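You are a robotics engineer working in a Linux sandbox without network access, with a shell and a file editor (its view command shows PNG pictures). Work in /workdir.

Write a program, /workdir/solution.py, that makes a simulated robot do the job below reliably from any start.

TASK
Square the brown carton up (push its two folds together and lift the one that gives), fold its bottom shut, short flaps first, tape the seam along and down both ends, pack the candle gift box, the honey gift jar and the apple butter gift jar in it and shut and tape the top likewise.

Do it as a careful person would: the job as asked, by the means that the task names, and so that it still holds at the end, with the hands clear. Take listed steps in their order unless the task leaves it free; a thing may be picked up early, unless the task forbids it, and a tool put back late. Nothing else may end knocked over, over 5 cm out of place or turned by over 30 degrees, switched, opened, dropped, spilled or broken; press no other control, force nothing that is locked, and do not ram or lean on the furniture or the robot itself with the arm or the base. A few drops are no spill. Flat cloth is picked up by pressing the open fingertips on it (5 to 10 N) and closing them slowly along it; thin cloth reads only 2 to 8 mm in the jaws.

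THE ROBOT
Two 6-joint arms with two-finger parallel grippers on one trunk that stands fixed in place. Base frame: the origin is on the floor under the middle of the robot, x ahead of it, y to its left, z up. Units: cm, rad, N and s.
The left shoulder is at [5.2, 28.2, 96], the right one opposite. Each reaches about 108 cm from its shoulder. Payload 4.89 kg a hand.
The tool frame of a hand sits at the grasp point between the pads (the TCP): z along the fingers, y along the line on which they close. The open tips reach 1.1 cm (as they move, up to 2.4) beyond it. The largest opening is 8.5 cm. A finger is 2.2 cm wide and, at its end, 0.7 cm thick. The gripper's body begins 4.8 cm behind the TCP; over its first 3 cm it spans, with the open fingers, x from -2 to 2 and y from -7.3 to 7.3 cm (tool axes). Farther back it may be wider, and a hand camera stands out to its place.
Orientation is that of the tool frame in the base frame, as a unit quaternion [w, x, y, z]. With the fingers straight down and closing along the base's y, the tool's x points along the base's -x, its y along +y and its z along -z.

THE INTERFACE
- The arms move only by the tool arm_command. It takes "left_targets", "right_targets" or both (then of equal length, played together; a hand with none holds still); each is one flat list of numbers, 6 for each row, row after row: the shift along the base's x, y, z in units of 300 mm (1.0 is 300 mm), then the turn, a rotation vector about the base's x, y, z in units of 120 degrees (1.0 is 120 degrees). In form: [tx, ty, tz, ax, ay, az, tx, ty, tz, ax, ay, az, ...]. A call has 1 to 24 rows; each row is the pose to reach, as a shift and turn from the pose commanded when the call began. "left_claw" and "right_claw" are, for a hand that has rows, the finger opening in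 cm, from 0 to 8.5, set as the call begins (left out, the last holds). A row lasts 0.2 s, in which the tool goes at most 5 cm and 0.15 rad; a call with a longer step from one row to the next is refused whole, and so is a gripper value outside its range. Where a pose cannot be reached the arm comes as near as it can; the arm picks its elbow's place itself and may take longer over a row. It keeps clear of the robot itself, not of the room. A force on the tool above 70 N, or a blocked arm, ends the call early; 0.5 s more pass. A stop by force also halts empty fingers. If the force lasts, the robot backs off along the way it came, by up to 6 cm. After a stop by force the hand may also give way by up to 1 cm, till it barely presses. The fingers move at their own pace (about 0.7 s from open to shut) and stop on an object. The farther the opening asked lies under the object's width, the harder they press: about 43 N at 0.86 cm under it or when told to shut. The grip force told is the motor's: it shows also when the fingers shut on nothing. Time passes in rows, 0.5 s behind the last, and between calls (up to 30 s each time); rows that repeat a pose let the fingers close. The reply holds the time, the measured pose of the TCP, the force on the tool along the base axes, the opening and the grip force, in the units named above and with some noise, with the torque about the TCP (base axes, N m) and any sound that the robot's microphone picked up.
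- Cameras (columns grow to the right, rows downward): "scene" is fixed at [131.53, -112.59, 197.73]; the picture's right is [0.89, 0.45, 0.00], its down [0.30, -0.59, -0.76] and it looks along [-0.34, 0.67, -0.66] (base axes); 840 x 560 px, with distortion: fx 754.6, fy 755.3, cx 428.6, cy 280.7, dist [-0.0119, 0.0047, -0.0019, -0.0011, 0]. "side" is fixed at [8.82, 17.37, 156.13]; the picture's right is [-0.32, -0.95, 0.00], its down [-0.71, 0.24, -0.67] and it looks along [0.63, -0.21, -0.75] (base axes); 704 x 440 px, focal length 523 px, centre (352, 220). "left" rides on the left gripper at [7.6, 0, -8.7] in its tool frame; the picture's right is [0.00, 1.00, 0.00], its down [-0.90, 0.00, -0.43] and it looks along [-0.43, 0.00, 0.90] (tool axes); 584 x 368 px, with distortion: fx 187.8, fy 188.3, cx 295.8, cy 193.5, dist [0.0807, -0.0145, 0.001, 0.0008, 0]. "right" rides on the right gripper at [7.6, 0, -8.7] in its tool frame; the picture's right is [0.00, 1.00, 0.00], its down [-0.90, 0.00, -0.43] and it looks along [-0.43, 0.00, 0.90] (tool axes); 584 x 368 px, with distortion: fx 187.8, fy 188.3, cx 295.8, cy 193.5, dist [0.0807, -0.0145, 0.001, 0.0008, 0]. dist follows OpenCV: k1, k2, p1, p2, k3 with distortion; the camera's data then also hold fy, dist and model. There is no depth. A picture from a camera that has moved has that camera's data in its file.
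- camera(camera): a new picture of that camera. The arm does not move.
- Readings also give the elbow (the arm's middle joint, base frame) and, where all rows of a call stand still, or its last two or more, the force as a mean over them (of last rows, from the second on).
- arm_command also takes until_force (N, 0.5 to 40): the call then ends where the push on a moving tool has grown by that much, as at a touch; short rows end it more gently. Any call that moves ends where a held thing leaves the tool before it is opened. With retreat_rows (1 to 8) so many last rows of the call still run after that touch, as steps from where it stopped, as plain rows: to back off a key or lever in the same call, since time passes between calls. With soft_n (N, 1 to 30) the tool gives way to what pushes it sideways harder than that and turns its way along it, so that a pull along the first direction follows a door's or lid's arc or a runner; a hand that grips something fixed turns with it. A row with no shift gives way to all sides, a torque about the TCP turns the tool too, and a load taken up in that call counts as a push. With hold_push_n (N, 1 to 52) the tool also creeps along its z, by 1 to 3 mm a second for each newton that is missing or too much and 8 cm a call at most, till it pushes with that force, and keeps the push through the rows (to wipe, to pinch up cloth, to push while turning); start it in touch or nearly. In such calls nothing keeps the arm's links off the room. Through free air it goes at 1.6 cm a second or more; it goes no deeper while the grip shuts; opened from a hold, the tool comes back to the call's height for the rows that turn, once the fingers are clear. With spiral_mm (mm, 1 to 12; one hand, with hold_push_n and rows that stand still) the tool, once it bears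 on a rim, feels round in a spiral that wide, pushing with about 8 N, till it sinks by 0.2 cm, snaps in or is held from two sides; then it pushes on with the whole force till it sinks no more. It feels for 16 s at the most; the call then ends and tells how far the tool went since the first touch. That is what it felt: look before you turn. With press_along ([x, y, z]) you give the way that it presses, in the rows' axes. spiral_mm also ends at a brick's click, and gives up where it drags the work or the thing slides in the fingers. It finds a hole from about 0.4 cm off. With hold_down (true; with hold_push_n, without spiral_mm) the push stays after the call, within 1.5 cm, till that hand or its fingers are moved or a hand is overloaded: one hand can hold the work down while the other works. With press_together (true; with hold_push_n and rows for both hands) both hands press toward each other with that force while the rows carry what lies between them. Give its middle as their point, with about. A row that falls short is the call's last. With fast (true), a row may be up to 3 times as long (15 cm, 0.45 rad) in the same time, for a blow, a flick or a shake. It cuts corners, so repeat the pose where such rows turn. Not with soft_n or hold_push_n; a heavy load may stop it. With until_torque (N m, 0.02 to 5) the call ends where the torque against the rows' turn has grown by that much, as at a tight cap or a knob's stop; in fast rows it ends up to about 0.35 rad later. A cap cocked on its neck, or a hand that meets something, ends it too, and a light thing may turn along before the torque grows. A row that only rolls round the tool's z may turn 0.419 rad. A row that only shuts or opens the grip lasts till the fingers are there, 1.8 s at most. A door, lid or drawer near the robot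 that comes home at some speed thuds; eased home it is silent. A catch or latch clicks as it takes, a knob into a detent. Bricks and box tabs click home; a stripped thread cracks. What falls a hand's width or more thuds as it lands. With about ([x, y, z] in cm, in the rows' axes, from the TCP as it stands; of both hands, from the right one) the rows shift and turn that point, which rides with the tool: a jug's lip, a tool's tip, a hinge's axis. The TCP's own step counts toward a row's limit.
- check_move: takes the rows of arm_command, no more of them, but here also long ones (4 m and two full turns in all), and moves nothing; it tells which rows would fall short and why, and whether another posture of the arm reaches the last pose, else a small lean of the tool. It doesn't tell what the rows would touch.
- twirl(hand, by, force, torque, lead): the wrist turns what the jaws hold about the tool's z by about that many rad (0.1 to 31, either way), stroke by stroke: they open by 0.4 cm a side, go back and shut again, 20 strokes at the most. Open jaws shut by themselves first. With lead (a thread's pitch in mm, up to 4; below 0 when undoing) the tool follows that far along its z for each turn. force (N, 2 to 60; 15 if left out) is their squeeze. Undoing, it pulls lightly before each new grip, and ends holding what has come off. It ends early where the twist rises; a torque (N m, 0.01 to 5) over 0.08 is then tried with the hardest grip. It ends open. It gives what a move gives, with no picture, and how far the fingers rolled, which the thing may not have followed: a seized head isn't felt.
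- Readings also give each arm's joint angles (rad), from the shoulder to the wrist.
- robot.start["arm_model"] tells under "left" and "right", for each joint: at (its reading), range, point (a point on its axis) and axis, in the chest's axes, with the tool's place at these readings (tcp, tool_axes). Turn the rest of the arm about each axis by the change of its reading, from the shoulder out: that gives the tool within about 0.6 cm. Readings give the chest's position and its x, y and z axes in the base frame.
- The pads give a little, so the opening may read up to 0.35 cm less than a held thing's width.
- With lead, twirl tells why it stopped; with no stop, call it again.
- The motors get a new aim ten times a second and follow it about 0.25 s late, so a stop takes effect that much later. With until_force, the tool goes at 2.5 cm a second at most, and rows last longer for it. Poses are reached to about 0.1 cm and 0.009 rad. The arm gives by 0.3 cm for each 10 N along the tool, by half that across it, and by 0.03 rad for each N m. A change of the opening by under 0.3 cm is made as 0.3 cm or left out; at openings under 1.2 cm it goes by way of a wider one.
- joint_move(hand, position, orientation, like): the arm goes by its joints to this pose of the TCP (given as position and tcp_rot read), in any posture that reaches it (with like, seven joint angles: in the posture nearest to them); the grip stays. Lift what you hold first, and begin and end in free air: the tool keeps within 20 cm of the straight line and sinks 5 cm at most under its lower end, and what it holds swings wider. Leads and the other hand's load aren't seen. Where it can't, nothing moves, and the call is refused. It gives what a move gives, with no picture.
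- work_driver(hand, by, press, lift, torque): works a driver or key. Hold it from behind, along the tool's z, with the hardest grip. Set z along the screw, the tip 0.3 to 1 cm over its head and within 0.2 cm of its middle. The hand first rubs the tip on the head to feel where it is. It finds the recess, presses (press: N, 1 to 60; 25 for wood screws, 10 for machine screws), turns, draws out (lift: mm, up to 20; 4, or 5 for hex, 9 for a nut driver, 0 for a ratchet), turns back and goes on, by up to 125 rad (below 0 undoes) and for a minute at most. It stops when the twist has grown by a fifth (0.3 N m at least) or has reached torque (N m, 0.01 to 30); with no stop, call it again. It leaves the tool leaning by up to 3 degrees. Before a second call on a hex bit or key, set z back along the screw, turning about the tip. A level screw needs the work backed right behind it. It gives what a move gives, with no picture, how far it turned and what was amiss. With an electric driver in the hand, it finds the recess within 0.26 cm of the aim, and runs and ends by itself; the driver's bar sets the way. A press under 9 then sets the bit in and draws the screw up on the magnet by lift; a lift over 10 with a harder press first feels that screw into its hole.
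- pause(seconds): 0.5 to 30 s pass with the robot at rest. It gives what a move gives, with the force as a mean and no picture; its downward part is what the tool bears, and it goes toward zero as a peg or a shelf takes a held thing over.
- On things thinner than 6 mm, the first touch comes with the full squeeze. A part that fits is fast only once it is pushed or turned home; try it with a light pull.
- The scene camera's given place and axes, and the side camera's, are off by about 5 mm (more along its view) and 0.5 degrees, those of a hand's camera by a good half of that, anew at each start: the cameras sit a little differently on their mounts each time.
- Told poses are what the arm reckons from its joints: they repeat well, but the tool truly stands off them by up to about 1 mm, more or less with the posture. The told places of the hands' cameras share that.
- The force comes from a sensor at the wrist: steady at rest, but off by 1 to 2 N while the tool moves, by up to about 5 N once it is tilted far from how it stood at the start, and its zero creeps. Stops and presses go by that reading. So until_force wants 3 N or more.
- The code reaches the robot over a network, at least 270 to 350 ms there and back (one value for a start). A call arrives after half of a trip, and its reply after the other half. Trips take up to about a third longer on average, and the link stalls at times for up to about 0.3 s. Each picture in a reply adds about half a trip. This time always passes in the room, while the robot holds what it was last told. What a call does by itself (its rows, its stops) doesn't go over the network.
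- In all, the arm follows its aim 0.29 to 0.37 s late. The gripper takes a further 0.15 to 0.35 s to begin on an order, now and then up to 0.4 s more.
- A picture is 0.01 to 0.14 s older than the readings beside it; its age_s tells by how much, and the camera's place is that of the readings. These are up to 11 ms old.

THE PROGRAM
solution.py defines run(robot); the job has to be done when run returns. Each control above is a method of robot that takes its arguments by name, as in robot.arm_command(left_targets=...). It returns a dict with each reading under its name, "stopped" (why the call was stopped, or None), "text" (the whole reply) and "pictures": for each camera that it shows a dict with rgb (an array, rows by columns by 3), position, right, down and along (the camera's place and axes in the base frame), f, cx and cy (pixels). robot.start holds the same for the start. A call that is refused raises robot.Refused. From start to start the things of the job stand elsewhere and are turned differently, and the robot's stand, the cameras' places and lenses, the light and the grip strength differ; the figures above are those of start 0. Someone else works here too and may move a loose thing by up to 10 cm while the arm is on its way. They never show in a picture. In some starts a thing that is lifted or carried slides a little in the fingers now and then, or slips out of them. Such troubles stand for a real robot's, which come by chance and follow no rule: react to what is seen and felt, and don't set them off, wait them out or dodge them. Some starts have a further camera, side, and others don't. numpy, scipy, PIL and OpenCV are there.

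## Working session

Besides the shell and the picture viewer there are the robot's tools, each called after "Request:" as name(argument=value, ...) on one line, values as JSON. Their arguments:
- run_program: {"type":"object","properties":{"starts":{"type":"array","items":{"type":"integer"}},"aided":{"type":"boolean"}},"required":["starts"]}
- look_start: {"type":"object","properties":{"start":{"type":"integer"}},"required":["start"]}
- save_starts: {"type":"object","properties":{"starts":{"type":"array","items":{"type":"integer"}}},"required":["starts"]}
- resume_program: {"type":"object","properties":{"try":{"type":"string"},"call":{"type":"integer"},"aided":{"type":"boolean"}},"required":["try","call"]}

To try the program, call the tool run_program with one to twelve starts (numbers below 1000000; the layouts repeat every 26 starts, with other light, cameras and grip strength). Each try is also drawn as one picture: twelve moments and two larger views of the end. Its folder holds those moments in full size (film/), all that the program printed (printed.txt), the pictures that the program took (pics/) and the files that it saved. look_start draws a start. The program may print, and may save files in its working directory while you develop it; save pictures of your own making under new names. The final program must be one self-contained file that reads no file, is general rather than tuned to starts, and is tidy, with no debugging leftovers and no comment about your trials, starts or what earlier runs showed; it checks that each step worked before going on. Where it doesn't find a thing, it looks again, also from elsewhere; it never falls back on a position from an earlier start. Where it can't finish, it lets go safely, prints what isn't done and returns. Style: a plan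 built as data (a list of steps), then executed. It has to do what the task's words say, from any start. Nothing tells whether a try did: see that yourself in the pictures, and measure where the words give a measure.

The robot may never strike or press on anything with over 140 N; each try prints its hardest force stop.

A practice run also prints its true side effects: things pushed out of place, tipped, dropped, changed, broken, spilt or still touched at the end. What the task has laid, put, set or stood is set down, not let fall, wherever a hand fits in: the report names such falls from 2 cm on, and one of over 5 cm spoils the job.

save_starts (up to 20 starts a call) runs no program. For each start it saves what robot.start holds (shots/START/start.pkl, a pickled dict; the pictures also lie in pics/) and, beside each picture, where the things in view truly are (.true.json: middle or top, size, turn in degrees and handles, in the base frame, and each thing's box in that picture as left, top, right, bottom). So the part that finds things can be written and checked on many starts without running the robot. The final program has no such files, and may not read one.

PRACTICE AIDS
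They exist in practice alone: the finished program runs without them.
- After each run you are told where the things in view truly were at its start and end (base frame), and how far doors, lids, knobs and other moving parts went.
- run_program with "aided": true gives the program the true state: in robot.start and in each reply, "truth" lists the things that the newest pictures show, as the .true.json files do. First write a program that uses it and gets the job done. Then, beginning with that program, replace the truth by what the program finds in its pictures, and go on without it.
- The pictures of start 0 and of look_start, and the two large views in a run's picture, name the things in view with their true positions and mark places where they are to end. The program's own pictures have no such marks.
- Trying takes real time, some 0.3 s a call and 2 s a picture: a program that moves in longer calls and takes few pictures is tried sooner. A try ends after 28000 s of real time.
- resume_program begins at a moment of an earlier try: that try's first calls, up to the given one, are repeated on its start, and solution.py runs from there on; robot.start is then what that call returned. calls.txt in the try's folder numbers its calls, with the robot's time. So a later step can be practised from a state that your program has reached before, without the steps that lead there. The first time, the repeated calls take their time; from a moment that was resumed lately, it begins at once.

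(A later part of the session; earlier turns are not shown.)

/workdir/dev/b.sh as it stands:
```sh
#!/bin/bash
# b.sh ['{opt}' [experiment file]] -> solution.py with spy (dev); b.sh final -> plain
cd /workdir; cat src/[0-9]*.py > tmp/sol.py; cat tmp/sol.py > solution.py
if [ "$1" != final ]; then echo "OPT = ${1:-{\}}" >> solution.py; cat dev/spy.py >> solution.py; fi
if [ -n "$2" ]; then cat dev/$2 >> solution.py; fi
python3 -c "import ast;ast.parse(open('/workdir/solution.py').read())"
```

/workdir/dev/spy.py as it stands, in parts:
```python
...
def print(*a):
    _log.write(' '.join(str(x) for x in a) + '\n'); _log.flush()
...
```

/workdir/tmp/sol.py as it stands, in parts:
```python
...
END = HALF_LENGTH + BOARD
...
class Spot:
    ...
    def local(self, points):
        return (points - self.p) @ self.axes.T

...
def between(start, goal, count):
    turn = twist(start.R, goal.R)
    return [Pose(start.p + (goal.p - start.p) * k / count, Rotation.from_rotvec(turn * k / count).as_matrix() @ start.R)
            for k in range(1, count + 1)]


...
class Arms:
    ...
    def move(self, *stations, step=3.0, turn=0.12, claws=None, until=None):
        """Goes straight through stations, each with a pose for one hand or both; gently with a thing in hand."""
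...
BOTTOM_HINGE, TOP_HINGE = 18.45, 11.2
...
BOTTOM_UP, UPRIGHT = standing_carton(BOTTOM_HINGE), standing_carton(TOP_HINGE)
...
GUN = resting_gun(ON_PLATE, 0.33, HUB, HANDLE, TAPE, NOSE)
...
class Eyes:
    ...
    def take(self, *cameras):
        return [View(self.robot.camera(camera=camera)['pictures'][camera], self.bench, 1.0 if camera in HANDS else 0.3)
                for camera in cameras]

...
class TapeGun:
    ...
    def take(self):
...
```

```bash
cd /workdir; cat dev/spy.py; cat dev/x_edge.py; cat dev/ed.py; sed -n '140,282p' src/3_sight*
```

```text
# ======== development only
import json, traceback, time as _time, builtins
_log = open('log.txt', 'w')
def print(*a):
    _log.write(' '.join(str(x) for x in a) + '\n'); _log.flush()
TRUTH = {}; NOW = set(); CLOCK = [0, 0]
OPT = globals().get('OPT', {})
class Spy:
    def __init__(s, robot):
        s.r = robot; s.Refused = robot.Refused; s.start = dict(robot.start); s.note(robot.start)
        if OPT.get('noside', False): s.start['pictures'] = {k: v for k, v in s.start['pictures'].items() if k != 'side'}
        s.tl = open('truth.jsonl', 'w'); s.fl = open('forces.txt', 'w')
    def note(s, r):
        t = r.get('truth')
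        if t:
            NOW.clear()
            for k in (t['things'] if isinstance(t, dict) else t): TRUTH[k['name']] = k; NOW.add(k['name'])
        CLOCK[0] = r.get('t', CLOCK[0])
    def __getattr__(s, name):
        def call(**kw):
            CLOCK[1] += 1
            r = getattr(s.r, name)(**kw); s.note(r)
            if name == 'camera':
                s.tl.write(json.dumps([CLOCK[1], kw['camera'], r.get('truth')]) + '\n'); s.tl.flush()
            else:
                who = [f.name for f in traceback.extract_stack() if f.name not in ('call', 'play', 'move', 'run', 'attempt', '<module>', 'wrapped', 'shift')][-2:]
                s.fl.write('%d %.0f %s ' % (CLOCK[1], r['t'], '.'.join(who)) + ' '.join('%s %s F%s w%.1f g%.0f' % (h[0], np.round(JOB.planner.work.local(vec(*r[h + '_position'])) if JOB.planner.work else r[h + '_position'], 1), np.round((JOB.planner.work.axes if JOB.planner.work else np.eye(3)) @ r[h + '_contact_force']).astype(int), r[h + '_grip_width'], r[h + '_grip_force']) for h in HANDS) + ' ' + str(r['stopped'] or '')[:60] + ' '.join(re.findall(r'heard:.*', r['text'])) + '\n'); s.fl.flush()
                extra = [l for l in r['text'].split('\n') if 'out of reach' in l or 'thud' in l or 'snap' in l]
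                if r['stopped'] and 'changed' not in r['stopped']: extra.append(r['stopped'])
                if r['stopped'] and 'left the tool' in r['stopped']: extra = ['SLIP z %.0f %.0f' % (r['left_position'][2] - 74, r['right_position'][2] - 74)] + extra[:-1]
                if extra and extra != ['heard: snap']: print('   !!', CLOCK[1], '.'.join(who), [e[:110] for e in extra])
                big = max(norm(r[h + '_contact_force']) for h in HANDS)
                if big > 30 and 'open_up' not in who: print('   force', CLOCK[1], '.'.join(who), round(big))
            return r
        return call
def tflaps(side):
    return [round(TRUTH.get('brown carton %s %s flap' % (s, side), {}).get('now', -999)) for s in ('left', 'right', 'front', 'back')]
def carton_truth(kind):
    c = TRUTH.get('brown carton')
    if not c: return None
    sp = Spot(*c['centre'][:2], c['yaw'])
    if kind is FLAT: return sp.step(7.5)
    if kind is TUBE: return sp
    b = TRUTH.get('brown carton back wall'); l = TRUTH.get('brown carton left wall'); r = TRUTH.get('brown carton right wall')
    for a, bb, along in ((l, r, 0), (c, b, 90)):
        if a and bb and a['name'] in NOW and bb['name'] in NOW and not (along and kind is LYING):
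            d = vec(*bb['centre']) - a['centre']
            return Spot(*((vec(*bb['centre']) + a['centre']) / 2)[:2], bearing(d) + along)
def err(m):
    t = None
    if m.kind.name == 'carton': t = carton_truth(m.kind)
    elif m.kind.name == GUN.name and 'red tape gun' in NOW:
        g = TRUTH['red tape gun']; t = Spot(*g['handles'][0][:2], g['yaw'])
    elif m.kind.name in TRUTH: t = Spot(*TRUTH[m.kind.name]['centre'][:2], TRUTH[m.kind.name]['yaw'])
    e = '' if t is None else 'err %.1f %.1f %.0f' % (*m.spot.local(t.p)[:2], wrap(t.yaw - m.spot.yaw, 180) if m.kind.period else 0)
    if m.kind.name == GUN.name and t: e += ' tilt %s' % g.get('tilt')
    if 'gift' in m.kind.name and t: e += ' tilt %s' % TRUTH[m.kind.name].get('tilt')
    if m.kind is TUBE: e += ' wall %s' % TRUTH.get('brown carton right wall', {}).get('now')
    if m.kind is BOTTOM_UP or m.kind is UPRIGHT: e += ' %s' % tflaps('bottom' if m.kind is BOTTOM_UP else 'top')
    return e
KN = {id(FLAT): 'flat', id(TUBE): 'tube', id(LYING): 'lying', id(BOTTOM_UP): 'botup', id(UPRIGHT): 'upright', id(GUN): 'gun', id(GUN_PLATE_UP): 'gun-plate', id(GUN_ON_EDGE): 'gun-edge', id(GUN_ON_NOSE): 'gun-nose'}
def show(m): return '%s %.1f %.1f %.0f %s s%.2f%s %s' % (KN.get(id(m.kind), m.kind.name[:6] + ('-lying' if 'jar' in m.kind.name and m.kind.period else '')), *m.spot.p[:2], wrap(m.spot.yaw), [round(x) for x in m.extras] or '', m.score, '' if m.sound else '!', err(m))
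_keep = Eyes.keep
def keep(s, m):
    if m.sound: print('   see', CLOCK[1], show(m))
    _keep(s, m)
Eyes.keep = keep
_seek = Eyes.seek
def seek(s, views, *kinds):
    ok = _seek(s, views, *kinds)
    if not ok or len(s.known) == 5: print('   seek', CLOCK[1], kinds[0].name, ok)
    return ok
Eyes.seek = seek
_follow = TapeGun.follow
def follow(s):
    ok = _follow(s)
    if s.slide.any() or not ok: print('   hold', CLOCK[1], (s.grip.p - GUN_GRIP.p).round(1), 'pitch %.1f' % (5 * s.slide[3]), ok)
    return ok
TapeGun.follow = follow
for _n in ('drag', 'tip', 'flip', 'carry'):
    def _w(name, f):
        def wrapped(s, *a):
            print('   do', CLOCK[1], name); return f(s, *a)
        setattr(TapeGun, name, wrapped)
    _w(_n, getattr(TapeGun, _n))
_choose = Planner.choose
def choose(s):
    try: _choose(s)
    finally: print('   square %.0f %.0f %.0f m%.1f work %.0f %.0f %.0f m%.1f' % (*s.square.p[:2], s.square.yaw, s.squaring_margins(s.square).min(), *s.work.p[:2], s.work.yaw, s.making_margins(s.work).min()))
Planner.choose = choose
_attempt = Job.attempt
def attempt(s, step):
    print('==', step.what, 'call', CLOCK[1], 't %.0f' % CLOCK[0])
    if OPT.get('until') == step.what: return False
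    return _attempt(s, step)
Job.attempt = attempt
_init = Job.__init__
def init(s, robot):
    global JOB
    JOB = s; _init(s, robot)
Job.__init__ = init
_run = run
def run(robot):
    try: _run(Spy(robot))
    except Exception: print(traceback.format_exc()[-700:])
import pickle, glob
def _kinds(): return [k for k in globals().values() if isinstance(k, Kind)]
def _sp(s): return s and (s.p[0], s.p[1], s.yaw)
def _ps(t): return t and Spot(*t)
def dump(j, what):
    ks = _kinds(); p = j.planner
    pickle.dump(dict(what=what, bench={k: v for k, v in j.bench.__dict__.items() if k != 'roofs'}, known={n: (([k is m.kind for k in ks] + [k.name == n for k in ks]).index(True) % len(ks), _sp(m.spot), m.extras) for n, m in j.eyes.known.items()},
                     plan=(_sp(p.square), _sp(p.work), p.busy), home=_sp(j.gun.home), origin=_sp(getattr(j.gun, 'origin', None))), open('state_%d.pkl' % CLOCK[1], 'wb'))
def restore(j):
    t, c = OPT['resume']; ks = _kinds()
    c0, f = max((n, f) for f in glob.glob('/workdir/runs/%s*/state_*.pkl' % t) for n in [int(f.split('_')[-1][:-4])] if n <= OPT.get('state', c))
    d = pickle.load(open(f, 'rb'))
    j.bench.__dict__.update(d['bench']); CLOCK[1] = c
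    for n, (k, s, e) in d['known'].items(): j.eyes.known[n] = Match(ks[k], _ps(s), e, 0, False)
    j.planner.square, j.planner.work, j.planner.busy = _ps(d['plan'][0]), _ps(d['plan'][1]), d['plan'][2]
    j.gun.home = _ps(d['home'])
    if OPT.get('dropped'): j.gun.home = j.gun.home or j.eyes.spot(GUN); j.bench.note(GUN.name, None); j.arms.lost[GUN.name] = 'right', Spot(*j.arms.aim['right'].p[:2]).p
    return d['what']
_attempt2 = Job.attempt
def attempt2(s, step):
    if OPT.get('resume'):
        if 'what' not in OPT: OPT['what'] = restore(s)
        if step.what != OPT['what']: return True
        del OPT['resume']
        if 'experiment' in globals(): experiment(s); return False
    dump(s, step.what)
    return _attempt2(s, step)
Job.attempt = attempt2
_inside = Gifts.look_inside
def inside(s, *a):
    lies = _inside(s, *a); how = HANDLING[a[1].name]
    print('   in carton', CLOCK[1], lies and (a[2].local(lies.p) - (how.place[0], how.place[1] - how.offset, 0)).round(1), lies and round(wrap(lies.yaw - a[2].yaw - 90, 180)), lies and misplaced(a[1], a[2], lies)); return lies
Gifts.look_inside = inside
_free = Arms.free_route
def free(s, goals):
    first = s.clearance({h: joints(h, s.aim[h])[0] for h in HANDS}, goals)
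    if first[1] < -0.3: print('   tight start', CLOCK[1], '.'.join([f.name for f in traceback.extract_stack()][-4:-1]), first.round(1))
    return _free(s, goals)
Arms.free_route = free
_play = Arms.play
def play(s, paths, *a, **k):
    try: return _play(s, paths, *a, **k)
    except Trouble as t:
        if 'out of reach' in str(t):
            print('   text', [l for l in s.reply['text'].split('\n') if 'reach' in l or 'joint ' in l])
            for h, p in paths.items():
                for q in p[::max(1, len(p) // 5)] + p[-1:]: print('     ', h, q.p.round(1), joints(h, q)[0].round(2), round(joints(h, q)[1], 1))
        raise
Arms.play = play

def experiment(job):
    arms, gun = job.arms, job.gun
    for x, y, yaw in OPT['lays']:
        try:
            gun.take()
            spot, rest = Spot(x, y, yaw), gun_rest(-90, -8)
            pose = Pose(spot.world(rest.p + rest.R @ gun.grip.p), spot.axes.T @ rest.R @ gun.grip.R)
            print('-- lay', CLOCK[1], x, y, yaw, 'room %.1f' % room('right', pose, moved(pose, UP * 4)))
            arms.travel({'right': moved(pose, UP * 4)})
            arms.move({'right': moved(pose, -UP * 0.5)}, step=0.5, until=3)
            arms.release('right', 7)
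            arms.shift('right', -arms.aim['right'].R[:, 2] * 7)
            arms.shift('right', UP * 15)
            job.bench.note(GUN.name, None); arms.lost[GUN.name] = 'right', spot.at(8)
            print('   LAID', CLOCK[1])
        except Trouble as t:
            print('cannot', t); job.let_go(); continue
        _attempt2(job, Step('tidy', gun.tidy))
def sub(f,*pairs):
    f=f if '.' in f else f+'.py'
    f='/workdir/src/'+f if not f.startswith('/') else f
    s=open(f).read()
    for a,b in zip(pairs[::2],pairs[1::2]):
        assert s.count(a)==1,(f,a,s.count(a))
        s=s.replace(a,b)
    open(f,'w').write(s)
def cut(f,a,b,new):
    f=f if '.' in f else f+'.py'
    f='/workdir/src/'+f
    s=open(f).read(); assert s.count(a)==1,(f,a,s.count(a))
    i=s.index(a); j=s.index(b,i+1) if b else len(s)
    open(f,'w').write(s[:i]+new+s[j:])
    explained = sum(view.trust * share[3] * (share[0] - share[1] - share[2]) for view, share in zip(views, shares))
    return Match(kind, spot, extras, explained, filled - missing - spilled > max(kind.least, 0.45 * filled))


def fit(views, kind, spot, extras=None, stride=2.0, finest=0.06):
    """Slides, turns and adjusts a shape until its outline lies best on what the views show."""
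    extras = kind.extras if extras is None else extras
    areas = [sum(mask.sum() for mask, _ in view.outline(placed(kind.shape, spot, extras))) for view in views]
    used = [(view, view.trust / area) for view, area in zip(views, areas) if area > 20]

    def score(state):
        parts = placed(kind.shape, spot.step(*state[:3]), state[3:])
        return sum(weight * float((mask * votes).sum()) for view, weight in used for mask, votes in view.outline(parts))

    limits = [(-15, 15), (-15, 15), (-90, 90) if kind.period else (0, 0), *kind.bounds]
    state = climb(score, vec(0, 0, 0, *extras), (1, 1, 4, *[8] * len(extras)), limits, stride, finest)
    return judge(views, kind, spot.step(*state[:3]), tuple(state[3:]))


def best_of(matches):
    return max(matches, key=lambda match: (match.sound, match.score))


def search(views, kind, free, yaw=0.0):
    """The best fit of a thing anywhere on the free cells of the table, turned by half its period at the most."""
    def rank(match):
        return bool(bench.read(free & (bench.inset > -2), extent(match).mean(axis=0))), match.sound, match.score

    bench, parts = views[0].bench, kind.shape(*kind.extras)
    overhang = np.ptp(np.vstack([part.points for part in parts])[:, 0]) / 4
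    allowed = free & (bench.inset > np.where(bench.ground < 0, -overhang, -2))
    centres = [part.points.mean(axis=0) for part in parts[:2] if part.look == parts[0].look]
    cells = Bench.CELLS + UP * centres[0][2]
    votes = sum(view.trust * view.sample(np.maximum(view.evidence(parts[0].look), 0), cells) for view in views)
    votes = cv2.GaussianBlur(votes * allowed, (0, 0), np.ptp(parts[0].points, axis=0)[:2].min() / 3)
    rough = []
    for _ in range(5):
        peak = cells[np.unravel_index(votes.argmax(), votes.shape)]
        votes[np.linalg.norm(cells - peak, axis=2) < 6] = 0
        for centre in centres:
            seeds = [Spot(*peak[:2], yaw + wrap(turn, kind.period or 360)).step(*-centre[:2])
                     for turn in range(0, kind.period or 1, 12)]
            seed = max(seeds, key=lambda spot: judge(views, kind, spot, kind.extras).score)
            rough.append(fit(views, kind, seed, finest=0.9))
    best = max(rough, key=rank)
    match = fit(views, kind, best.spot, best.extras, stride=1.0)
    return match._replace(sound=all(rank(match)[:2]))


# ---------------------------------------------------------------- the shapes of the things

def block(us, vs, zs):
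    return np.array(list(itertools.product(us, vs, zs)), float)


def drum(u, v, radius, zs):
    return np.array([(u + radius * cos(a), v + radius * sin(a), z) for a in range(0, 360, 20) for z in zs])


def rigid(*parts):
    return lambda: parts


def card_block(us, vs, zs):
    return rigid(Part('carton', block(us, vs, zs)))


def tube_shape(angle):
    """The carton lying on a long wall, its end walls at this angle to the table."""
    base = block((-END, END), (-HALF_TUBE, HALF_TUBE), (0,))
    roof = base + vec(2 * HALF_WIDTH * cos(angle), 0, 2 * HALF_WIDTH * sin(angle) + 2 * BOARD)
    return [Part('carton', np.vstack([base, roof]))]


def standing_shape(hinge, short_left, short_right, long_near, long_far):
    """The carton standing, with the upper flaps hinged at this height and folded inward by these angles."""
    parts = [Part('carton', block((-END, END), (-SIDE, SIDE), (0.4, hinge)))]
    for sign, short, long in ((-1, short_left, long_near), (1, short_right, long_far)):
        flaps = ([block((sign * (END - r * sin(short)),), (-7.3, 7.3), (hinge - 0.3 + r * cos(short),))
                  for r in (0, FLAP)],
                 [block((-10.9, 10.9), (sign * (SIDE - r * sin(long)),), (hinge + r * cos(long),)) for r in (0, FLAP)])
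        parts += [Part('carton', np.vstack(edges)) for edges in flaps]
    return parts


def standing_carton(hinge):
    return Kind('carton', partial(standing_shape, hinge), 180, 0.33, (0, 0, 0, 0), [(-70, 90)] * 4)


# The heights of the upper hinges of the standing carton.
BOTTOM_HINGE, TOP_HINGE = 18.45, 11.2
FLAT = Kind('carton', card_block((-HALF_FLAT, HALF_FLAT), (-HALF_TUBE, HALF_TUBE), (0, 1.0)), 180, 0.45)
TUBE = Kind('carton', tube_shape, 180, 0.33, (85,), [(2, 105)])
LYING = Kind('carton', card_block((-END, END), (-HALF_TUBE, WALL / 2 + BOARD), (0, 2 * SIDE)), 180, 0.3)
BOTTOM_UP, UPRIGHT = standing_carton(BOTTOM_HINGE), standing_carton(TOP_HINGE)

JAR_RADIUS, JAR_HEIGHT = 2.65, 6.0
JAR = drum(0, 0, JAR_RADIUS, (0.3, JAR_HEIGHT))
CANDLES = Kind('candle gift box', rigid(Part('candles', block((-6, 6), (-2.4, 2.4), (0, 3.2))),
                                        Part('label', block((-5, 5), (-1.5, 1.5), (3.2,)))), 180, 0.18)
HONEY = Kind('honey gift jar', rigid(Part('honey', JAR)), 0, 0.18)
APPLE_BUTTER = Kind('apple butter gift jar', rigid(Part('apple butter', JAR)), 0, 0.18)


def landings(kind):
    """The ways in which a gift may lie after a fall: a jar also on its side."""
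    lying = kind.shape()[0]._replace(points=JAR[:, ::-1] + (-JAR_HEIGHT / 2 - 0.15, 0, JAR_RADIUS))
    return [kind] if kind is CANDLES else [kind, kind._replace(shape=rigid(lying), period=180)]


# The tape gun: its x runs from the middle of the handle toward the roller, its z away from its side plate.
GUN_HALF_WIDTH, ROLL, ROLLER, ROLLER_RADIUS = 2.9, vec(12.7, 2.9, 0), vec(23.35, -3.45, 0), 1.25
HUB = Part('red plastic', drum(*ROLL[:2], 3.8, (2.4,)))
HANDLE = Part('red plastic', block((-6.2, 6.9), (-1.0, 1.0), (-1.6, 1.6)))
TAPE = Part('tape', drum(*ROLL[:2], 5.65, (-2.4, 2.4)))
NOSE = Part('unseen', drum(*ROLLER[:2], 1.3, (-GUN_HALF_WIDTH, GUN_HALF_WIDTH)))


def gun_rest(roll, pitch):
    """The gun's frame over its spot, when it is rolled about its handle and its front is raised."""
    R = spin(vec(0, -1, 0), pitch) @ spin(vec(1, 0, 0), roll)
    lowest = min((part.points @ R[2]).min() for part in (HANDLE, TAPE, NOSE))
    return Pose(vec(ROLL[0] - ROLL @ R[0], 0, -lowest), R)


def resting_gun(rest, least, *parts):
    """The gun on the table, with the parts that are in sight then."""
    return Kind('tape gun', rigid(*(Part(part.look, rest.p + part.points @ rest.R.T) for part in parts)), 360, least)


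def beside_plate(part):
    return part.points[part.points[:, 1] > ROLL[1]] * vec(1, 1, -1)


ON_PLATE, ON_EDGE, ON_NOSE = gun_rest(0, 0), gun_rest(-90, 23), gun_rest(-90, -51.6)
GUN = resting_gun(ON_PLATE, 0.33, HUB, HANDLE, TAPE, NOSE)
GUN_PLATE_UP = resting_gun(gun_rest(180, 0), 0.25, HANDLE._replace(points=np.minimum(HANDLE.points, 4.5)),
                           HUB._replace(points=beside_plate(HUB)), Part('shaded tape', beside_plate(TAPE)), NOSE)
GUN_ON_EDGE = resting_gun(ON_EDGE, 0.25, HANDLE, TAPE, NOSE._replace(look='shaded tape'))
GUN_ON_NOSE = resting_gun(ON_NOSE, 0.25, HANDLE, TAPE, NOSE._replace(look='shaded tape'))
GUNS = (GUN, GUN_PLATE_UP, GUN_ON_EDGE, GUN_ON_NOSE)
```

```bash
cd /workdir; cat src/8a_gifts*; ls tmp | head -80
```

```text
# ---------------------------------------------------------------- handling the gifts

# How a hand may lean at a gift where it has no room to stand upright.
LEANS = (0, 15, -15, 30, -30)
# Ways to turn a lying jar up: the side of the hand's camera, the hand's lean toward the lid, and the turn.
UPENDINGS = ((1, 35, 90), (1, 20, 82), (1, 5, 67), (-1, 50, 90), (-1, 30, 70), (1, 0, 0), (-1, 0, 0))


def jar_pose(spot, side, lean, turn):
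    """The hand on a jar that rests on the table with its lid raised by this turn."""
    R = leaning(-spot.u, lean - turn)
    middle = spot.at(z=JAR_RADIUS * cos(turn) + JAR_HEIGHT / 2 * sin(turn))
    return Pose(middle - 0.6 * R[:, 2], R if side > 0 else camera_over(R))


def misplaced(kind, spot, lies):
    """Whether a gift that lies there in the carton is in the way of the other gifts or of a short flap."""
    u, v = spot.local(lies.p)[:2] - HANDLING[kind.name].place[:2]
    return u < -0.7 if kind is CANDLES else abs(u) > 1.5 or (-v if kind is HONEY else v) > 0.9


class Gifts:
    """Moves gifts out of the way, and packs them."""

    def __init__(self, arms, eyes, planner, carton):
        self.arms, self.eyes, self.planner, self.carton = arms, eyes, planner, carton
        self.lean = 0

    def grasps(self, kind, spot, lean):
        how = HANDLING[kind.name]
        ways = [heading(spot.yaw + turn) for turn in range(0, 360, kind.period or 20)]
        return [Pose(spot.at(z=how.height) - way * how.offset, leaning(-way, lean)) for way in ways]

    def ease(self, hand, kind, pose):
        """The room that a hand has at a grasp, with a slight liking for its camera on the robot's side."""
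        stations = [Station({hand: pose}), Station({hand: moved(pose, UP * 10)})]
        margins = self.planner.margins(stations, ('table', kind.name))
        return min(margins.min(), 5.0) - 0.5 * pose.R[:, 0] @ outward(hand, pose.p)

    def best_grasp(self, hand, kind, spot, lean):
        return max(self.grasps(kind, spot, lean), key=partial(self.ease, hand, kind))

    def ease_at(self, hand, kind, spot, lean):
        return self.ease(hand, kind, self.best_grasp(hand, kind, spot, lean))

    def access(self, hand, kind, spot):
        """How well a hand gets at a gift, and at which lean. It leans only to gain room that it lacks."""
        return max((min(self.ease_at(hand, kind, spot, lean), 1.5) - abs(lean) / 30, lean) for lean in LEANS)

    def hands_for(self, kind):
        """The hands that can take a gift where it is; the left one first, unless it is short of room."""
        eases = {hand: self.access(hand, kind, self.eyes.spot(kind))[0] for hand in HANDS}
        if max(eases.values()) < -2:
            raise Trouble(f'no hand can get at the {kind.name}')
        return sorted((hand for hand in HANDS if eases[hand] >= -2), key=lambda hand: -eases[hand])

    def look_before_grasp(self, hand, kind, match):
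        self.lean = self.access(hand, kind, match.spot)[1]
        return self.eyes.look_from({hand: moved(self.best_grasp(hand, kind, match.spot, self.lean), UP * 10)})

    def pick(self, hand, kind):
        """Takes a gift from above."""
        arms, how, before = self.arms, HANDLING[kind.name], self.eyes.spot(kind)
        arms.travel({other: aside(other) for other in HANDS if other != hand})
        spot = self.eyes.inspect(partial(self.look_before_grasp, hand, kind), kind, tolerance=2.0).spot
        if not spot.near(before, 1.5, 15) and self.access(hand, kind, spot)[0] < 0:
            raise Trouble(f'the {kind.name} has moved to where the {hand} hand has no room')
        grasp = max(self.grasps(kind, spot, self.lean), key=lambda pose: np.sum(pose.R * arms.aim[hand].R))
        arms.move({hand: moved(grasp, UP * 7)})
        for height in (3, 0):
            arms.approach({hand: moved(grasp, UP * height)})
            near = fit(self.eyes.take(hand), kind, spot, stride=1.0)
            if near.score <= 0 or not near.spot.near(spot, 1.2, 15):
                raise Trouble(f'the {kind.name} is no longer under the hand')
        load = [(*(spot.at(sign * (how.radius - 2.7), 0, 2.7) - grasp.p) @ grasp.R, 3.0) for sign in (-1, 1)]
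        arms.grip(hand, kind, how.width - 0.45, how.width, load)
        arms.lift(hand, 3)

    def set_down(self, hand, kind, pose, height):
        self.arms.travel({hand: moved(pose, UP * height)})
        self.lower(hand, kind, pose, height)

    def lower(self, hand, kind, pose, height):
        """Lowers a gift until it stands, lets go only then, and rises again."""
        arms = self.arms
        if not arms.move({hand: moved(pose, -UP * 1.5)}, step=0.5, until=4.0) or arms.aim[hand].p[2] > pose.p[2] + 2.4:
            raise Trouble(f'the {kind.name} did not come to stand')
        arms.release(hand, HANDLING[kind.name].width + 0.9)
        arms.move({hand: moved(pose, UP * max(height, 9))}, step=2.0)

    def put_on_table(self, hand, kind, place, yaws=range(0, 180, 30)):
        spots = [Spot(*place[:2], yaw) for yaw in (yaws if kind.period else [0])]
        spot = max(spots, key=partial(self.ease_at, hand, kind, lean=self.lean))
        self.set_down(hand, kind, self.best_grasp(hand, kind, spot, self.lean), 3)
        self.eyes.expect(kind, spot)

    def put_down_held(self):
        for hand, kind in self.arms.held.items():
            if kind and kind.name in HANDLING:
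                self.put_on_table(hand, kind, next(self.planner.parkings(kind, hand), self.eyes.spot(kind).p))

    def pick_upright(self, kind):
        """Takes a gift with an upright hand and tells which. A hand that has to lean first moves it to a free place."""
        for _ in range(3):
            hand = self.hands_for(kind)[0]
            self.pick(hand, kind)
            if not self.lean:
                return hand
            self.put_on_table(hand, kind, next(self.planner.parkings(kind, hand, -math.inf), self.eyes.spot(kind).p))
        raise Trouble(f'there is no room to take the {kind.name} with an upright hand')

    def stand_up(self, kind, spot):
        """Takes a jar that lies on its side and sets it on a free place, turned up as far as there is room for."""
        def ease(hand, pose):
            stations = [Station({hand: pose}), Station({hand: moved(pose, UP * 4 - pose.R[:, 2] * 5)})]
            over_table = self.planner.margins(stations, (kind.name,))[0]
            return min(*self.planner.margins(stations, ('table', kind.name)), 2.0, 4 * over_table)

        def worth(choice):
            hand, (side, lean, turn) = choice
            return 2 * ease(hand, jar_pose(spot, side, lean, 0)) + turn / 90

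        arms, width = self.arms, HANDLING[kind.name].width
        hand, (side, lean, turn) = max(itertools.product(HANDS, UPENDINGS), key=worth)
        taken, place = jar_pose(spot, side, lean, 0), next(self.planner.parkings(kind, hand), None)
        if ease(hand, taken) < -1 or place is None:
            raise Trouble(f'there is no room to stand the {kind.name} up')
        stood = max((jar_pose(Spot(*place[:2], yaw), side, lean, turn) for yaw in range(0, 360, 20)),
                    key=lambda pose: ease(hand, pose) + 0.1 * room(hand, pose))
        arms.travel({hand: moved(taken, UP * 4 - taken.R[:, 2] * 5)}, {hand: 8.5})
        arms.approach({hand: taken})
        arms.grip(hand, kind, width - 0.6, width, [(0, 0, 0.6, 4.0)])
        arms.lift(hand, 4)
        self.set_down(hand, kind, stood, 3)
        self.eyes.expect(kind, Spot(*place[:2]))
        arms.lose(hand, kind)

    def recover(self, kind):
        """Finds a gift that a hand has lost, sees how it lies, and stands it up if it is a jar on its side."""
        eyes, kinds = self.eyes, landings(kind)
        for _ in range(3) if kind.name in self.arms.lost else ():
            eyes.hunt(*kinds)
            hand, match = self.hands_for(kind)[0], eyes.known[kind.name]
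            views = eyes.look_over(hand, match.spot.p, 22) + self.look_before_grasp(hand, kind, match)
            if not eyes.seek(views, *kinds):
                raise Trouble(f'the {kind.name} is not to be seen where it fell')
            if eyes.known[kind.name].kind is kind:
                return
            self.stand_up(kind, lid_end(views, kind, eyes.spot(kind)))

    def set_aside(self, kind):
        for hand in self.hands_for(kind):
            place = next(self.planner.parkings(kind, hand), None)
            if place is not None:
                self.pick(hand, kind)
                self.put_on_table(hand, kind, place)
                if not self.eyes.inspect_from(hand, self.arms.aim[hand], kind).near(Spot(*place[:2]), 2.5):
                    raise Trouble(f'the {kind.name} is not where it was put')
                return
        raise Trouble(f'there is no free place for the {kind.name}')

    def clear_the_way(self):
        """Sets aside the gifts that stand where the carton and the hands will be."""
        for kind in sorted(GOODS, key=lambda kind: -norm(self.eyes.spot(kind).p - self.planner.work.p)):
            self.recover(kind)
            if self.planner.in_the_way(kind):
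                self.set_aside(kind)

    def look_inside(self, hand, kind, spot):
        """Where a gift lies in the carton; None if it is not in there."""
        views = self.eyes.look_from({hand: moved(packed_pose(spot, kind.name), UP * OVER_FLAPS)})
        floor = self.eyes.bench.footprint(spot.world(block((-9.5, 9.5), (-6, 6), (0,))))
        match = search(views, kind._replace(least=HANDLING[kind.name].shown), floor, spot.yaw + 90)
        return match.spot if match.sound else None

    def reseat(self, hand, kind, spot, lies):
        """Lifts a gift that lies off its place in the carton, and sets it down where it belongs."""
        arms, how, pose = self.arms, HANDLING[kind.name], packed_pose(spot, kind.name)
        yaw = spot.yaw + (wrap(lies.yaw - spot.yaw - 90, kind.period) if kind.period else 0)
        grasp = packed_pose(Spot(*lies.p[:2], yaw).step(-how.place[0], how.offset - how.place[1]), kind.name)
        arms.move({hand: moved(grasp, UP * OVER_FLAPS)}, claws={hand: how.width + 1.4})
        arms.approach({hand: moved(grasp, -UP * 0.3)})
        arms.grip(hand, kind, how.width - 0.45, how.width, ())
        arms.move({hand: moved(grasp, UP * 2)}, {hand: moved(pose, UP * 2)}, step=0.6)
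        self.lower(hand, kind, pose, OVER_FLAPS)

    def pack(self, kind):
        spot, hand = self.carton.settle(UPRIGHT).spot, self.hands_for(kind)[0]
        if not self.eyes.astray(kind) or not self.look_inside(hand, kind, spot):
            self.recover(kind)
            hand = self.pick_upright(kind)
            self.set_down(hand, kind, packed_pose(spot, kind.name), OVER_FLAPS)
            spot = self.carton.settle(UPRIGHT).spot
        lies = self.look_inside(hand, kind, spot)
        if lies and misplaced(kind, spot, lies):
            self.reseat(hand, kind, spot, lies)
            lies = self.look_inside(hand, kind, spot)
        if not lies:
            raise Trouble(f'the {kind.name} is not to be seen in the carton')

a.png
a.txt
a1.png
b.png
b.txt
bot.png
ends.py
ends2.py
holds.pkl
holds_res.pkl
in.png
leaf.py
lib.py
m.py
m0.png
m12.png
m18.png
m24.png
m6.png
near.py
near2.pkl
near2.py
near3.pkl
near3.py
near4.py
o0.txt
o1.txt
off.py
old_gun.py
s2.py
sheet.py
slide.py
sol.py
sol_old.py
solution_078.py
solution_080.py
solution_083.py
solution_089.py
solution_092.py
solution_100.py
st.py
t1.py
t10.py
t11.py
t12.py
t13.py
t14.py
t15.py
t16.py
t17.py
t18.py
t19.py
t2.py
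t20.py
t21.py
t22.py
t23.py
t24.py
t25.py
t26.py
t27.py
t3.py
t30.py
t31.py
t32.py
t33.py
t34.py
t35.py
t36.py
t37.py
t38.py
t39.py
t39_0.pkl
t39_1.pkl
t4.py
t40.py
t41.py
t42.py
t43.py
t44.py
```

```bash
cd /workdir; dev/b.sh '{"until": "lay the carton on its side"}'; cat dev/f.sh dev/lg.sh; cat tmp/off.py | head -60
```

```text
#!/bin/bash
# f.sh run from to
d=$(ls -d /workdir/runs/${1/last/}*/ | tail -1)
awk -v a=$2 -v b=$3 '$1>=a && $1<=b' $d/forces.txt | sed -e 's/  */ /g' -e 's/\[ /[/g' -e 's/stopped in row/STOP/' -e 's/_run_code\.//' | cut -c1-${4:-150}
#!/bin/bash
# lg.sh [n] [grep pattern]: logs of the newest n runs
for d in $(ls -d /workdir/runs/*/ | tail -${1:-1}); do echo "## $(basename $d)"; grep -E "${2:-.}" $d/log.txt | cut -c1-200; done
from sol import *
import pickle,json,glob,os,sys,time
from PIL import Image
import sol
KS=[k for k in vars(sol).values() if isinstance(k,Kind)]
def rundir(r): return sorted(glob.glob('/workdir/runs/%s*'%r))[-1]
def state(r,c=None):
    fs=sorted(glob.glob(rundir(r)+'/state_*.pkl'),key=lambda f:int(f.split('_')[-1][:-4]))
    f=fs[-1] if c is None else next(f for f in fs if int(f.split('_')[-1][:-4])>=c)
    d=pickle.load(open(f,'rb')); b=Bench(); b.__dict__.update(d['bench'])
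    e=Eyes.__new__(Eyes); e.bench=b; e.known={n:Match(KS[k],Spot(*s),x,0,False) for n,(k,s,x) in d['known'].items()}
    p=Planner(e,b)
    if d['plan'][0]: p.square,p.work,p.busy=Spot(*d['plan'][0]),Spot(*d['plan'][1]),d['plan'][2]
    return b,e,p
def picfiles(r):
    return sorted((f for f in glob.glob(rundir(r)+'/pics/*.png') if not os.path.basename(f).startswith('000')),key=lambda f:int(os.path.basename(f).split('_')[0]))
def calls(r): return [json.loads(l) for l in open(rundir(r)+'/truth.jsonl')]
def pic(f):
    d=json.load(open(f[:-4]+'.json')); d['rgb']=np.array(Image.open(f).convert('RGB')); return d
def views(r,b,lo,hi=None):
    """views by the spy's call numbers"""
    out=[]
    for f,c in zip(picfiles(r)[-len(calls(r)):],calls(r)):
        if lo<=c[0]<=(hi or lo):
            v=View(pic(f),b,1.0 if c[1] in HANDS else 0.3); v.file=f; v.truth=c[2]; out.append(v)
    return out
def sh(m): return '%s %.1f %.1f %.0f %s s%.2f%s'%(m.kind.name[:6],*m.spot.p[:2],wrap(m.spot.yaw),[round(x) for x in m.extras],m.score,'' if m.sound else '!')
```

Request:
run_program(starts=[165], aided=true)

```text
start 165: the program ran to its end; ended at 641 s after 238 calls; force stops 0; side effects: none; picture: runs/103_start165/film.png
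truly, at the start (base frame, cm): brown carton middle [70.9, -8.2, 74.2], turned -29.0 degrees; candle gift box middle [86.1, 10.3, 75.6], turned -159.0 degrees; brown carton inside top [68.5, -12.6, 81.8], turned -29.0 degrees; honey gift jar middle [64.2, 12.8, 77.0], turned -163.0 degrees; apple butter gift jar middle [54.4, 17.3, 77.0], turned -157.0 degrees; brown carton left bottom flap middle [63.5, -14.4, 74.8], turned to 0.0 degrees (shut 90.0, open 0.0); brown carton front bottom flap middle [66.4, -16.5, 74.2], turned to 0.0 degrees (shut 90.0, open 0.0); brown carton back bottom flap middle [79.5, -23.6, 75.1], turned to 0.0 degrees (shut 90.0, open 0.0); brown carton right bottom flap middle [82.8, -25.0, 74.4], turned to -0.0 degrees (shut 90.0, open 0.0); brown carton left wall middle [67.8, -6.5, 74.8], turned to 2.0 degrees (shut 90.0, open 0.0); brown carton back wall middle [84.0, -15.4, 75.1], turned to 178.0 degrees (shut 90.0, open 0.0); brown carton right wall middle [87.1, -17.1, 74.4], turned to 2.0 degrees (shut 90.0, open 0.0); brown carton left top flap middle [72.1, 1.4, 74.8], turned to 0.0 degrees (shut 90.0, open 0.0); brown carton front top flap middle [75.4, 0.0, 74.2], turned to 0.0 degrees (shut 90.0, open 0.0)
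truly, at the end (base frame, cm): brown carton middle [60.9, -11.9, 87.1], turned -44.0 degrees; candle gift box middle [73.7, 26.1, 75.6], turned -1.0 degrees; brown carton inside top [66.2, -6.4, 92.1], turned -44.0 degrees; honey gift jar middle [83.8, 14.1, 77.0], turned -123.0 degrees; apple butter gift jar middle [53.8, 24.0, 77.0], turned -137.0 degrees; brown carton left bottom flap middle [61.0, -1.6, 92.1], turned to 93.2 degrees (shut 90.0, open 0.0); brown carton right bottom flap middle [71.9, -11.6, 92.3], turned to 90.1 degrees (shut 90.0, open 0.0); brown carton left wall middle [58.4, 1.1, 87.1], turned to 87.5 degrees (shut 90.0, open 0.0); brown carton right wall middle [74.6, -14.3, 87.1], turned to 87.5 degrees (shut 90.0, open 0.0); brown carton front bottom flap middle [63.6, -9.2, 92.7], turned to 90.2 degrees (shut 90.0, open 0.0); brown carton back bottom flap middle [69.4, -4.0, 92.7], turned to 90.3 degrees (shut 90.0, open 0.0); brown carton left top flap middle [58.4, 1.1, 78.2], turned to 0.4 degrees (shut 90.0, open 0.0); brown carton right top flap middle [74.5, -14.3, 78.2], turned to 0.7 degrees (shut 90.0, open 0.0); brown carton back wall middle [72.0, -1.3, 87.1], turned to 92.5 degrees (shut 90.0, open 0.0); brown carton front top flap middle [61.0, -11.9, 77.8], turned to 0.9 degrees (shut 90.0, open 0.0); brown carton back top flap middle [72.0, -1.3, 77.8], turned to 0.5 degrees (shut 90.0, open 0.0)
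truly, parts that move: brown carton left bottom flap turns from 90 (shut) to 0 (open) degrees: 0 at the start, 0 to 153.5 on the way, 93.2 at the end; brown carton front bottom flap turns from 90 (shut) to 0 (open) degrees: 0 at the start, 0 to 90.3 on the way, 90.2 at the end; brown carton back bottom flap turns from 90 (shut) to 0 (open) degrees: 0 at the start, 0 to 90.3 on the way, 90.3 at the end; brown carton right bottom flap turns from 90 (shut) to 0 (open) degrees: -0 at the start, -0.1 to 148 on the way, 90.1 at the end; brown carton left wall turns from 90 (shut) to 0 (open) degrees: 2 at the start, 2 to 133.7 on the way, 87.5 at the end; brown carton back wall turns from 90 (shut) to 0 (open) degrees: 178 at the start, 46.3 to 178 on the way, 92.5 at the end; brown carton right wall turns from 90 (shut) to 0 (open) degrees: 2 at the start, 2 to 133.7 on the way, 87.5 at the end; brown carton left top flap turns from 90 (shut) to 0 (open) degrees: 0 at the start, 0 to 0.4 on the way, 0.4 at the end
```

```bash
cd /workdir; grep -n "tape the bottom" -A12 runs/103_start165/log.txt | cut -c1-160; dev/f.sh 103 212 232 170; ls runs/103_start165/*.pkl
cat > dev/x_watch.py <<'EOF'

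def experiment(job):
    arms = job.arms
    print(arms.reply['text'])
    job.eyes.take('right', 'scene', 'side')
    arms.held['right'] = GUN
    spot, top = job.eyes.spot(BOTTOM_UP), BOTTOM_HINGE + 0.4
    print('spot', spot.p, spot.yaw, 'hand', spot.local(arms.aim['right'].p))
    at = partial(job.taper.at, spot)
    a, b = at(-END - 4, top + 5, 180, 0, 42), at(END + 4, top + 5, 90, 0, 0)
    try:
        arms.move(a, step=2.0)
        job.eyes.take('right', 'scene', 'side')
        for pose in between(a['right'], b['right'], 4):
            arms.move({'right': pose}, step=2.0)
            job.eyes.take('right', 'scene')
    except Trouble as t:
        print(t)
EOF
dev/b.sh '{"resume": ("103", 225), "state": 200}' x_watch.py
```

```text
30:== tape the bottom call 128 t 363
31-   see 131 botup 66.6 -7.2 -43 [90, 71, 56, 56] s868.95 err 0.1 0.3 -2 [93, 90, 53, 53]
32-   see 135 gun 116.3 -42.4 68  s256.65 err -0.3 0.3 2 tilt 0
33-   do 136 drag
34-   see 149 gun 101.6 -40.8 13  s288.05 err -0.7 0.2 1 tilt 0
35-   see 151 gun 101.2 -40.5 13  s115.50 err -0.3 -0.2 1 tilt 0
36-   see 159 botup 67.1 -7.7 -44 [90, 87, 56, 57] s484.45 err -0.7 0.3 -1 [93, 90, 53, 53]
37-   hold 164 [-0.2  0.2 -0.3] pitch -5.3 True
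38-   hold 180 [ 0.   0.2 -0.3] pitch -5.3 True
39-   hold 183 [ 0.   0.2 -0.3] pitch -5.3 True
40-   !! 225 tape.lay_strip ['heard: thud']
41-   hold 230 [-9.8  0.   0.3] pitch -13.4 False
42-   see 238 botup 66.2 -6.9 -42 [90, 70, 90, 90] s875.20 err 0.1 0.4 -2 [93, 90, 90, 90]
212 566 down_near_end.roll l [-5.2 6.7 20.8] F[-4 0 25] w0.0 g19 r [-26.1 -1.8 30.8] F[-5 -1 -2] w2.2 g23 heard: rip
213 567 down_near_end.roll l [-5.2 6.7 20.8] F[-4 0 24] w0.0 g19 r [-26.1 -1.8 29.8] F[-4 -1 -2] w2.2 g23 
214 569 down_near_end.roll l [-5.2 6.7 20.8] F[-4 1 25] w0.0 g19 r [-26.1 -1.7 28.7] F[-4 0 -2] w2.2 g24 heard: rip
215 570 down_near_end.roll l [-5.2 6.7 20.8] F[-5 0 25] w0.0 g19 r [-26.1 -1.7 27.9] F[-3 -1 -2] w2.2 g24 
216 572 lay_strip.down_near_end l [-5.2 6.7 20.8] F[-5 0 25] w0.0 g20 r [-25.1 -1.7 28.7] F[-2 -1 -4] w2.2 g24 
217 574 lay_strip.down_near_end l [-5.2 6.7 20.8] F[-4 0 25] w0.0 g19 r [-24. -1.7 29.5] F[-2 0 -4] w2.2 g24 
218 576 lay_strip.down_near_end l [-5.2 6.7 20.8] F[-4 0 25] w0.0 g19 r [-23.4 -1.6 29.9] F[-2 -1 -4] w2.2 g23 
219 577 lay_strip.down_near_end l [-5.2 6.7 20.8] F[-4 1 24] w0.0 g20 r [-22.9 -1.6 30.4] F[-3 -1 -3] w2.2 g23 heard: snap
220 579 lay_strip.down_near_end l [-5.2 6.7 20.8] F[-4 0 25] w0.0 g19 r [-26.7 -1.8 30.4] F[2 0 -3] w2.2 g24 
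221 581 tape.lay_strip l [-5.2 6.7 23.8] F[-1 1 1] w0.0 g19 r [-26.6 -1.7 30.4] F[2 0 -3] w2.2 g24 
222 583 tape.lay_strip l [-5.6 18.6 29.8] F[-1 1 1] w0.0 g19 r [-26.7 -1.7 30.4] F[2 -1 -3] w2.2 g24 
223 589 tape.lay_strip l [-5.6 18.6 29.8] F[-1 1 1] w0.0 g19 r [-3. -0.9 43. ] F[1 0 -3] w2.2 g24 
224 594 tape.lay_strip l [-5.6 18.6 29.8] F[-1 1 1] w0.0 g20 r [28.3 0.2 36.3] F[1 1 -3] w2.2 g24 
225 597 tape.lay_strip l [-5.6 18.6 29.8] F[-1 0 1] w0.0 g19 r [28.3 0.1 26.3] F[2 1 6] w3.2 g24 heard: thud
226 603 put_back.travel l [-5.6 18.6 29.8] F[-1 0 1] w0.0 g20 r [38.4 2.7 19.8] F[3 0 9] w2.2 g24 
227 609 put_back.travel l [-5.6 18.6 29.8] F[-1 0 1] w0.0 g19 r [44.6 3.5 14. ] F[1 0 -2] w2.2 g23 
228 615 put_back.travel l [-5.6 18.6 29.8] F[-1 0 1] w0.0 g19 r [49.4 3.4 8.8] F[1 0 0] w2.2 g24 
229 617 put_back.travel l [-5.6 18.6 29.8] F[-1 0 1] w0.0 g20 r [50.1 3.3 8. ] F[1 0 0] w2.2 g23 
231 621 tape.put_back l [-5.6 18.6 29.8] F[-1 0 1] w0.0 g20 r [45.1 -5.2 6.1] F[1 -1 -1] w2.2 g24 
232 624 put_back.feel l [-5.6 18.6 29.8] F[-1 1 1] w0.0 g19 r [45.1 -5.2 3.4] F[2 0 2] w2.2 g24 STOP 12 (right hand): the force on the tool change
runs/103_start165/state_0.pkl
runs/103_start165/state_109.pkl
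runs/103_start165/state_119.pkl
runs/103_start165/state_12.pkl
runs/103_start165/state_128.pkl
runs/103_start165/state_238.pkl
runs/103_start165/state_62.pkl
runs/103_start165/state_96.pkl
```

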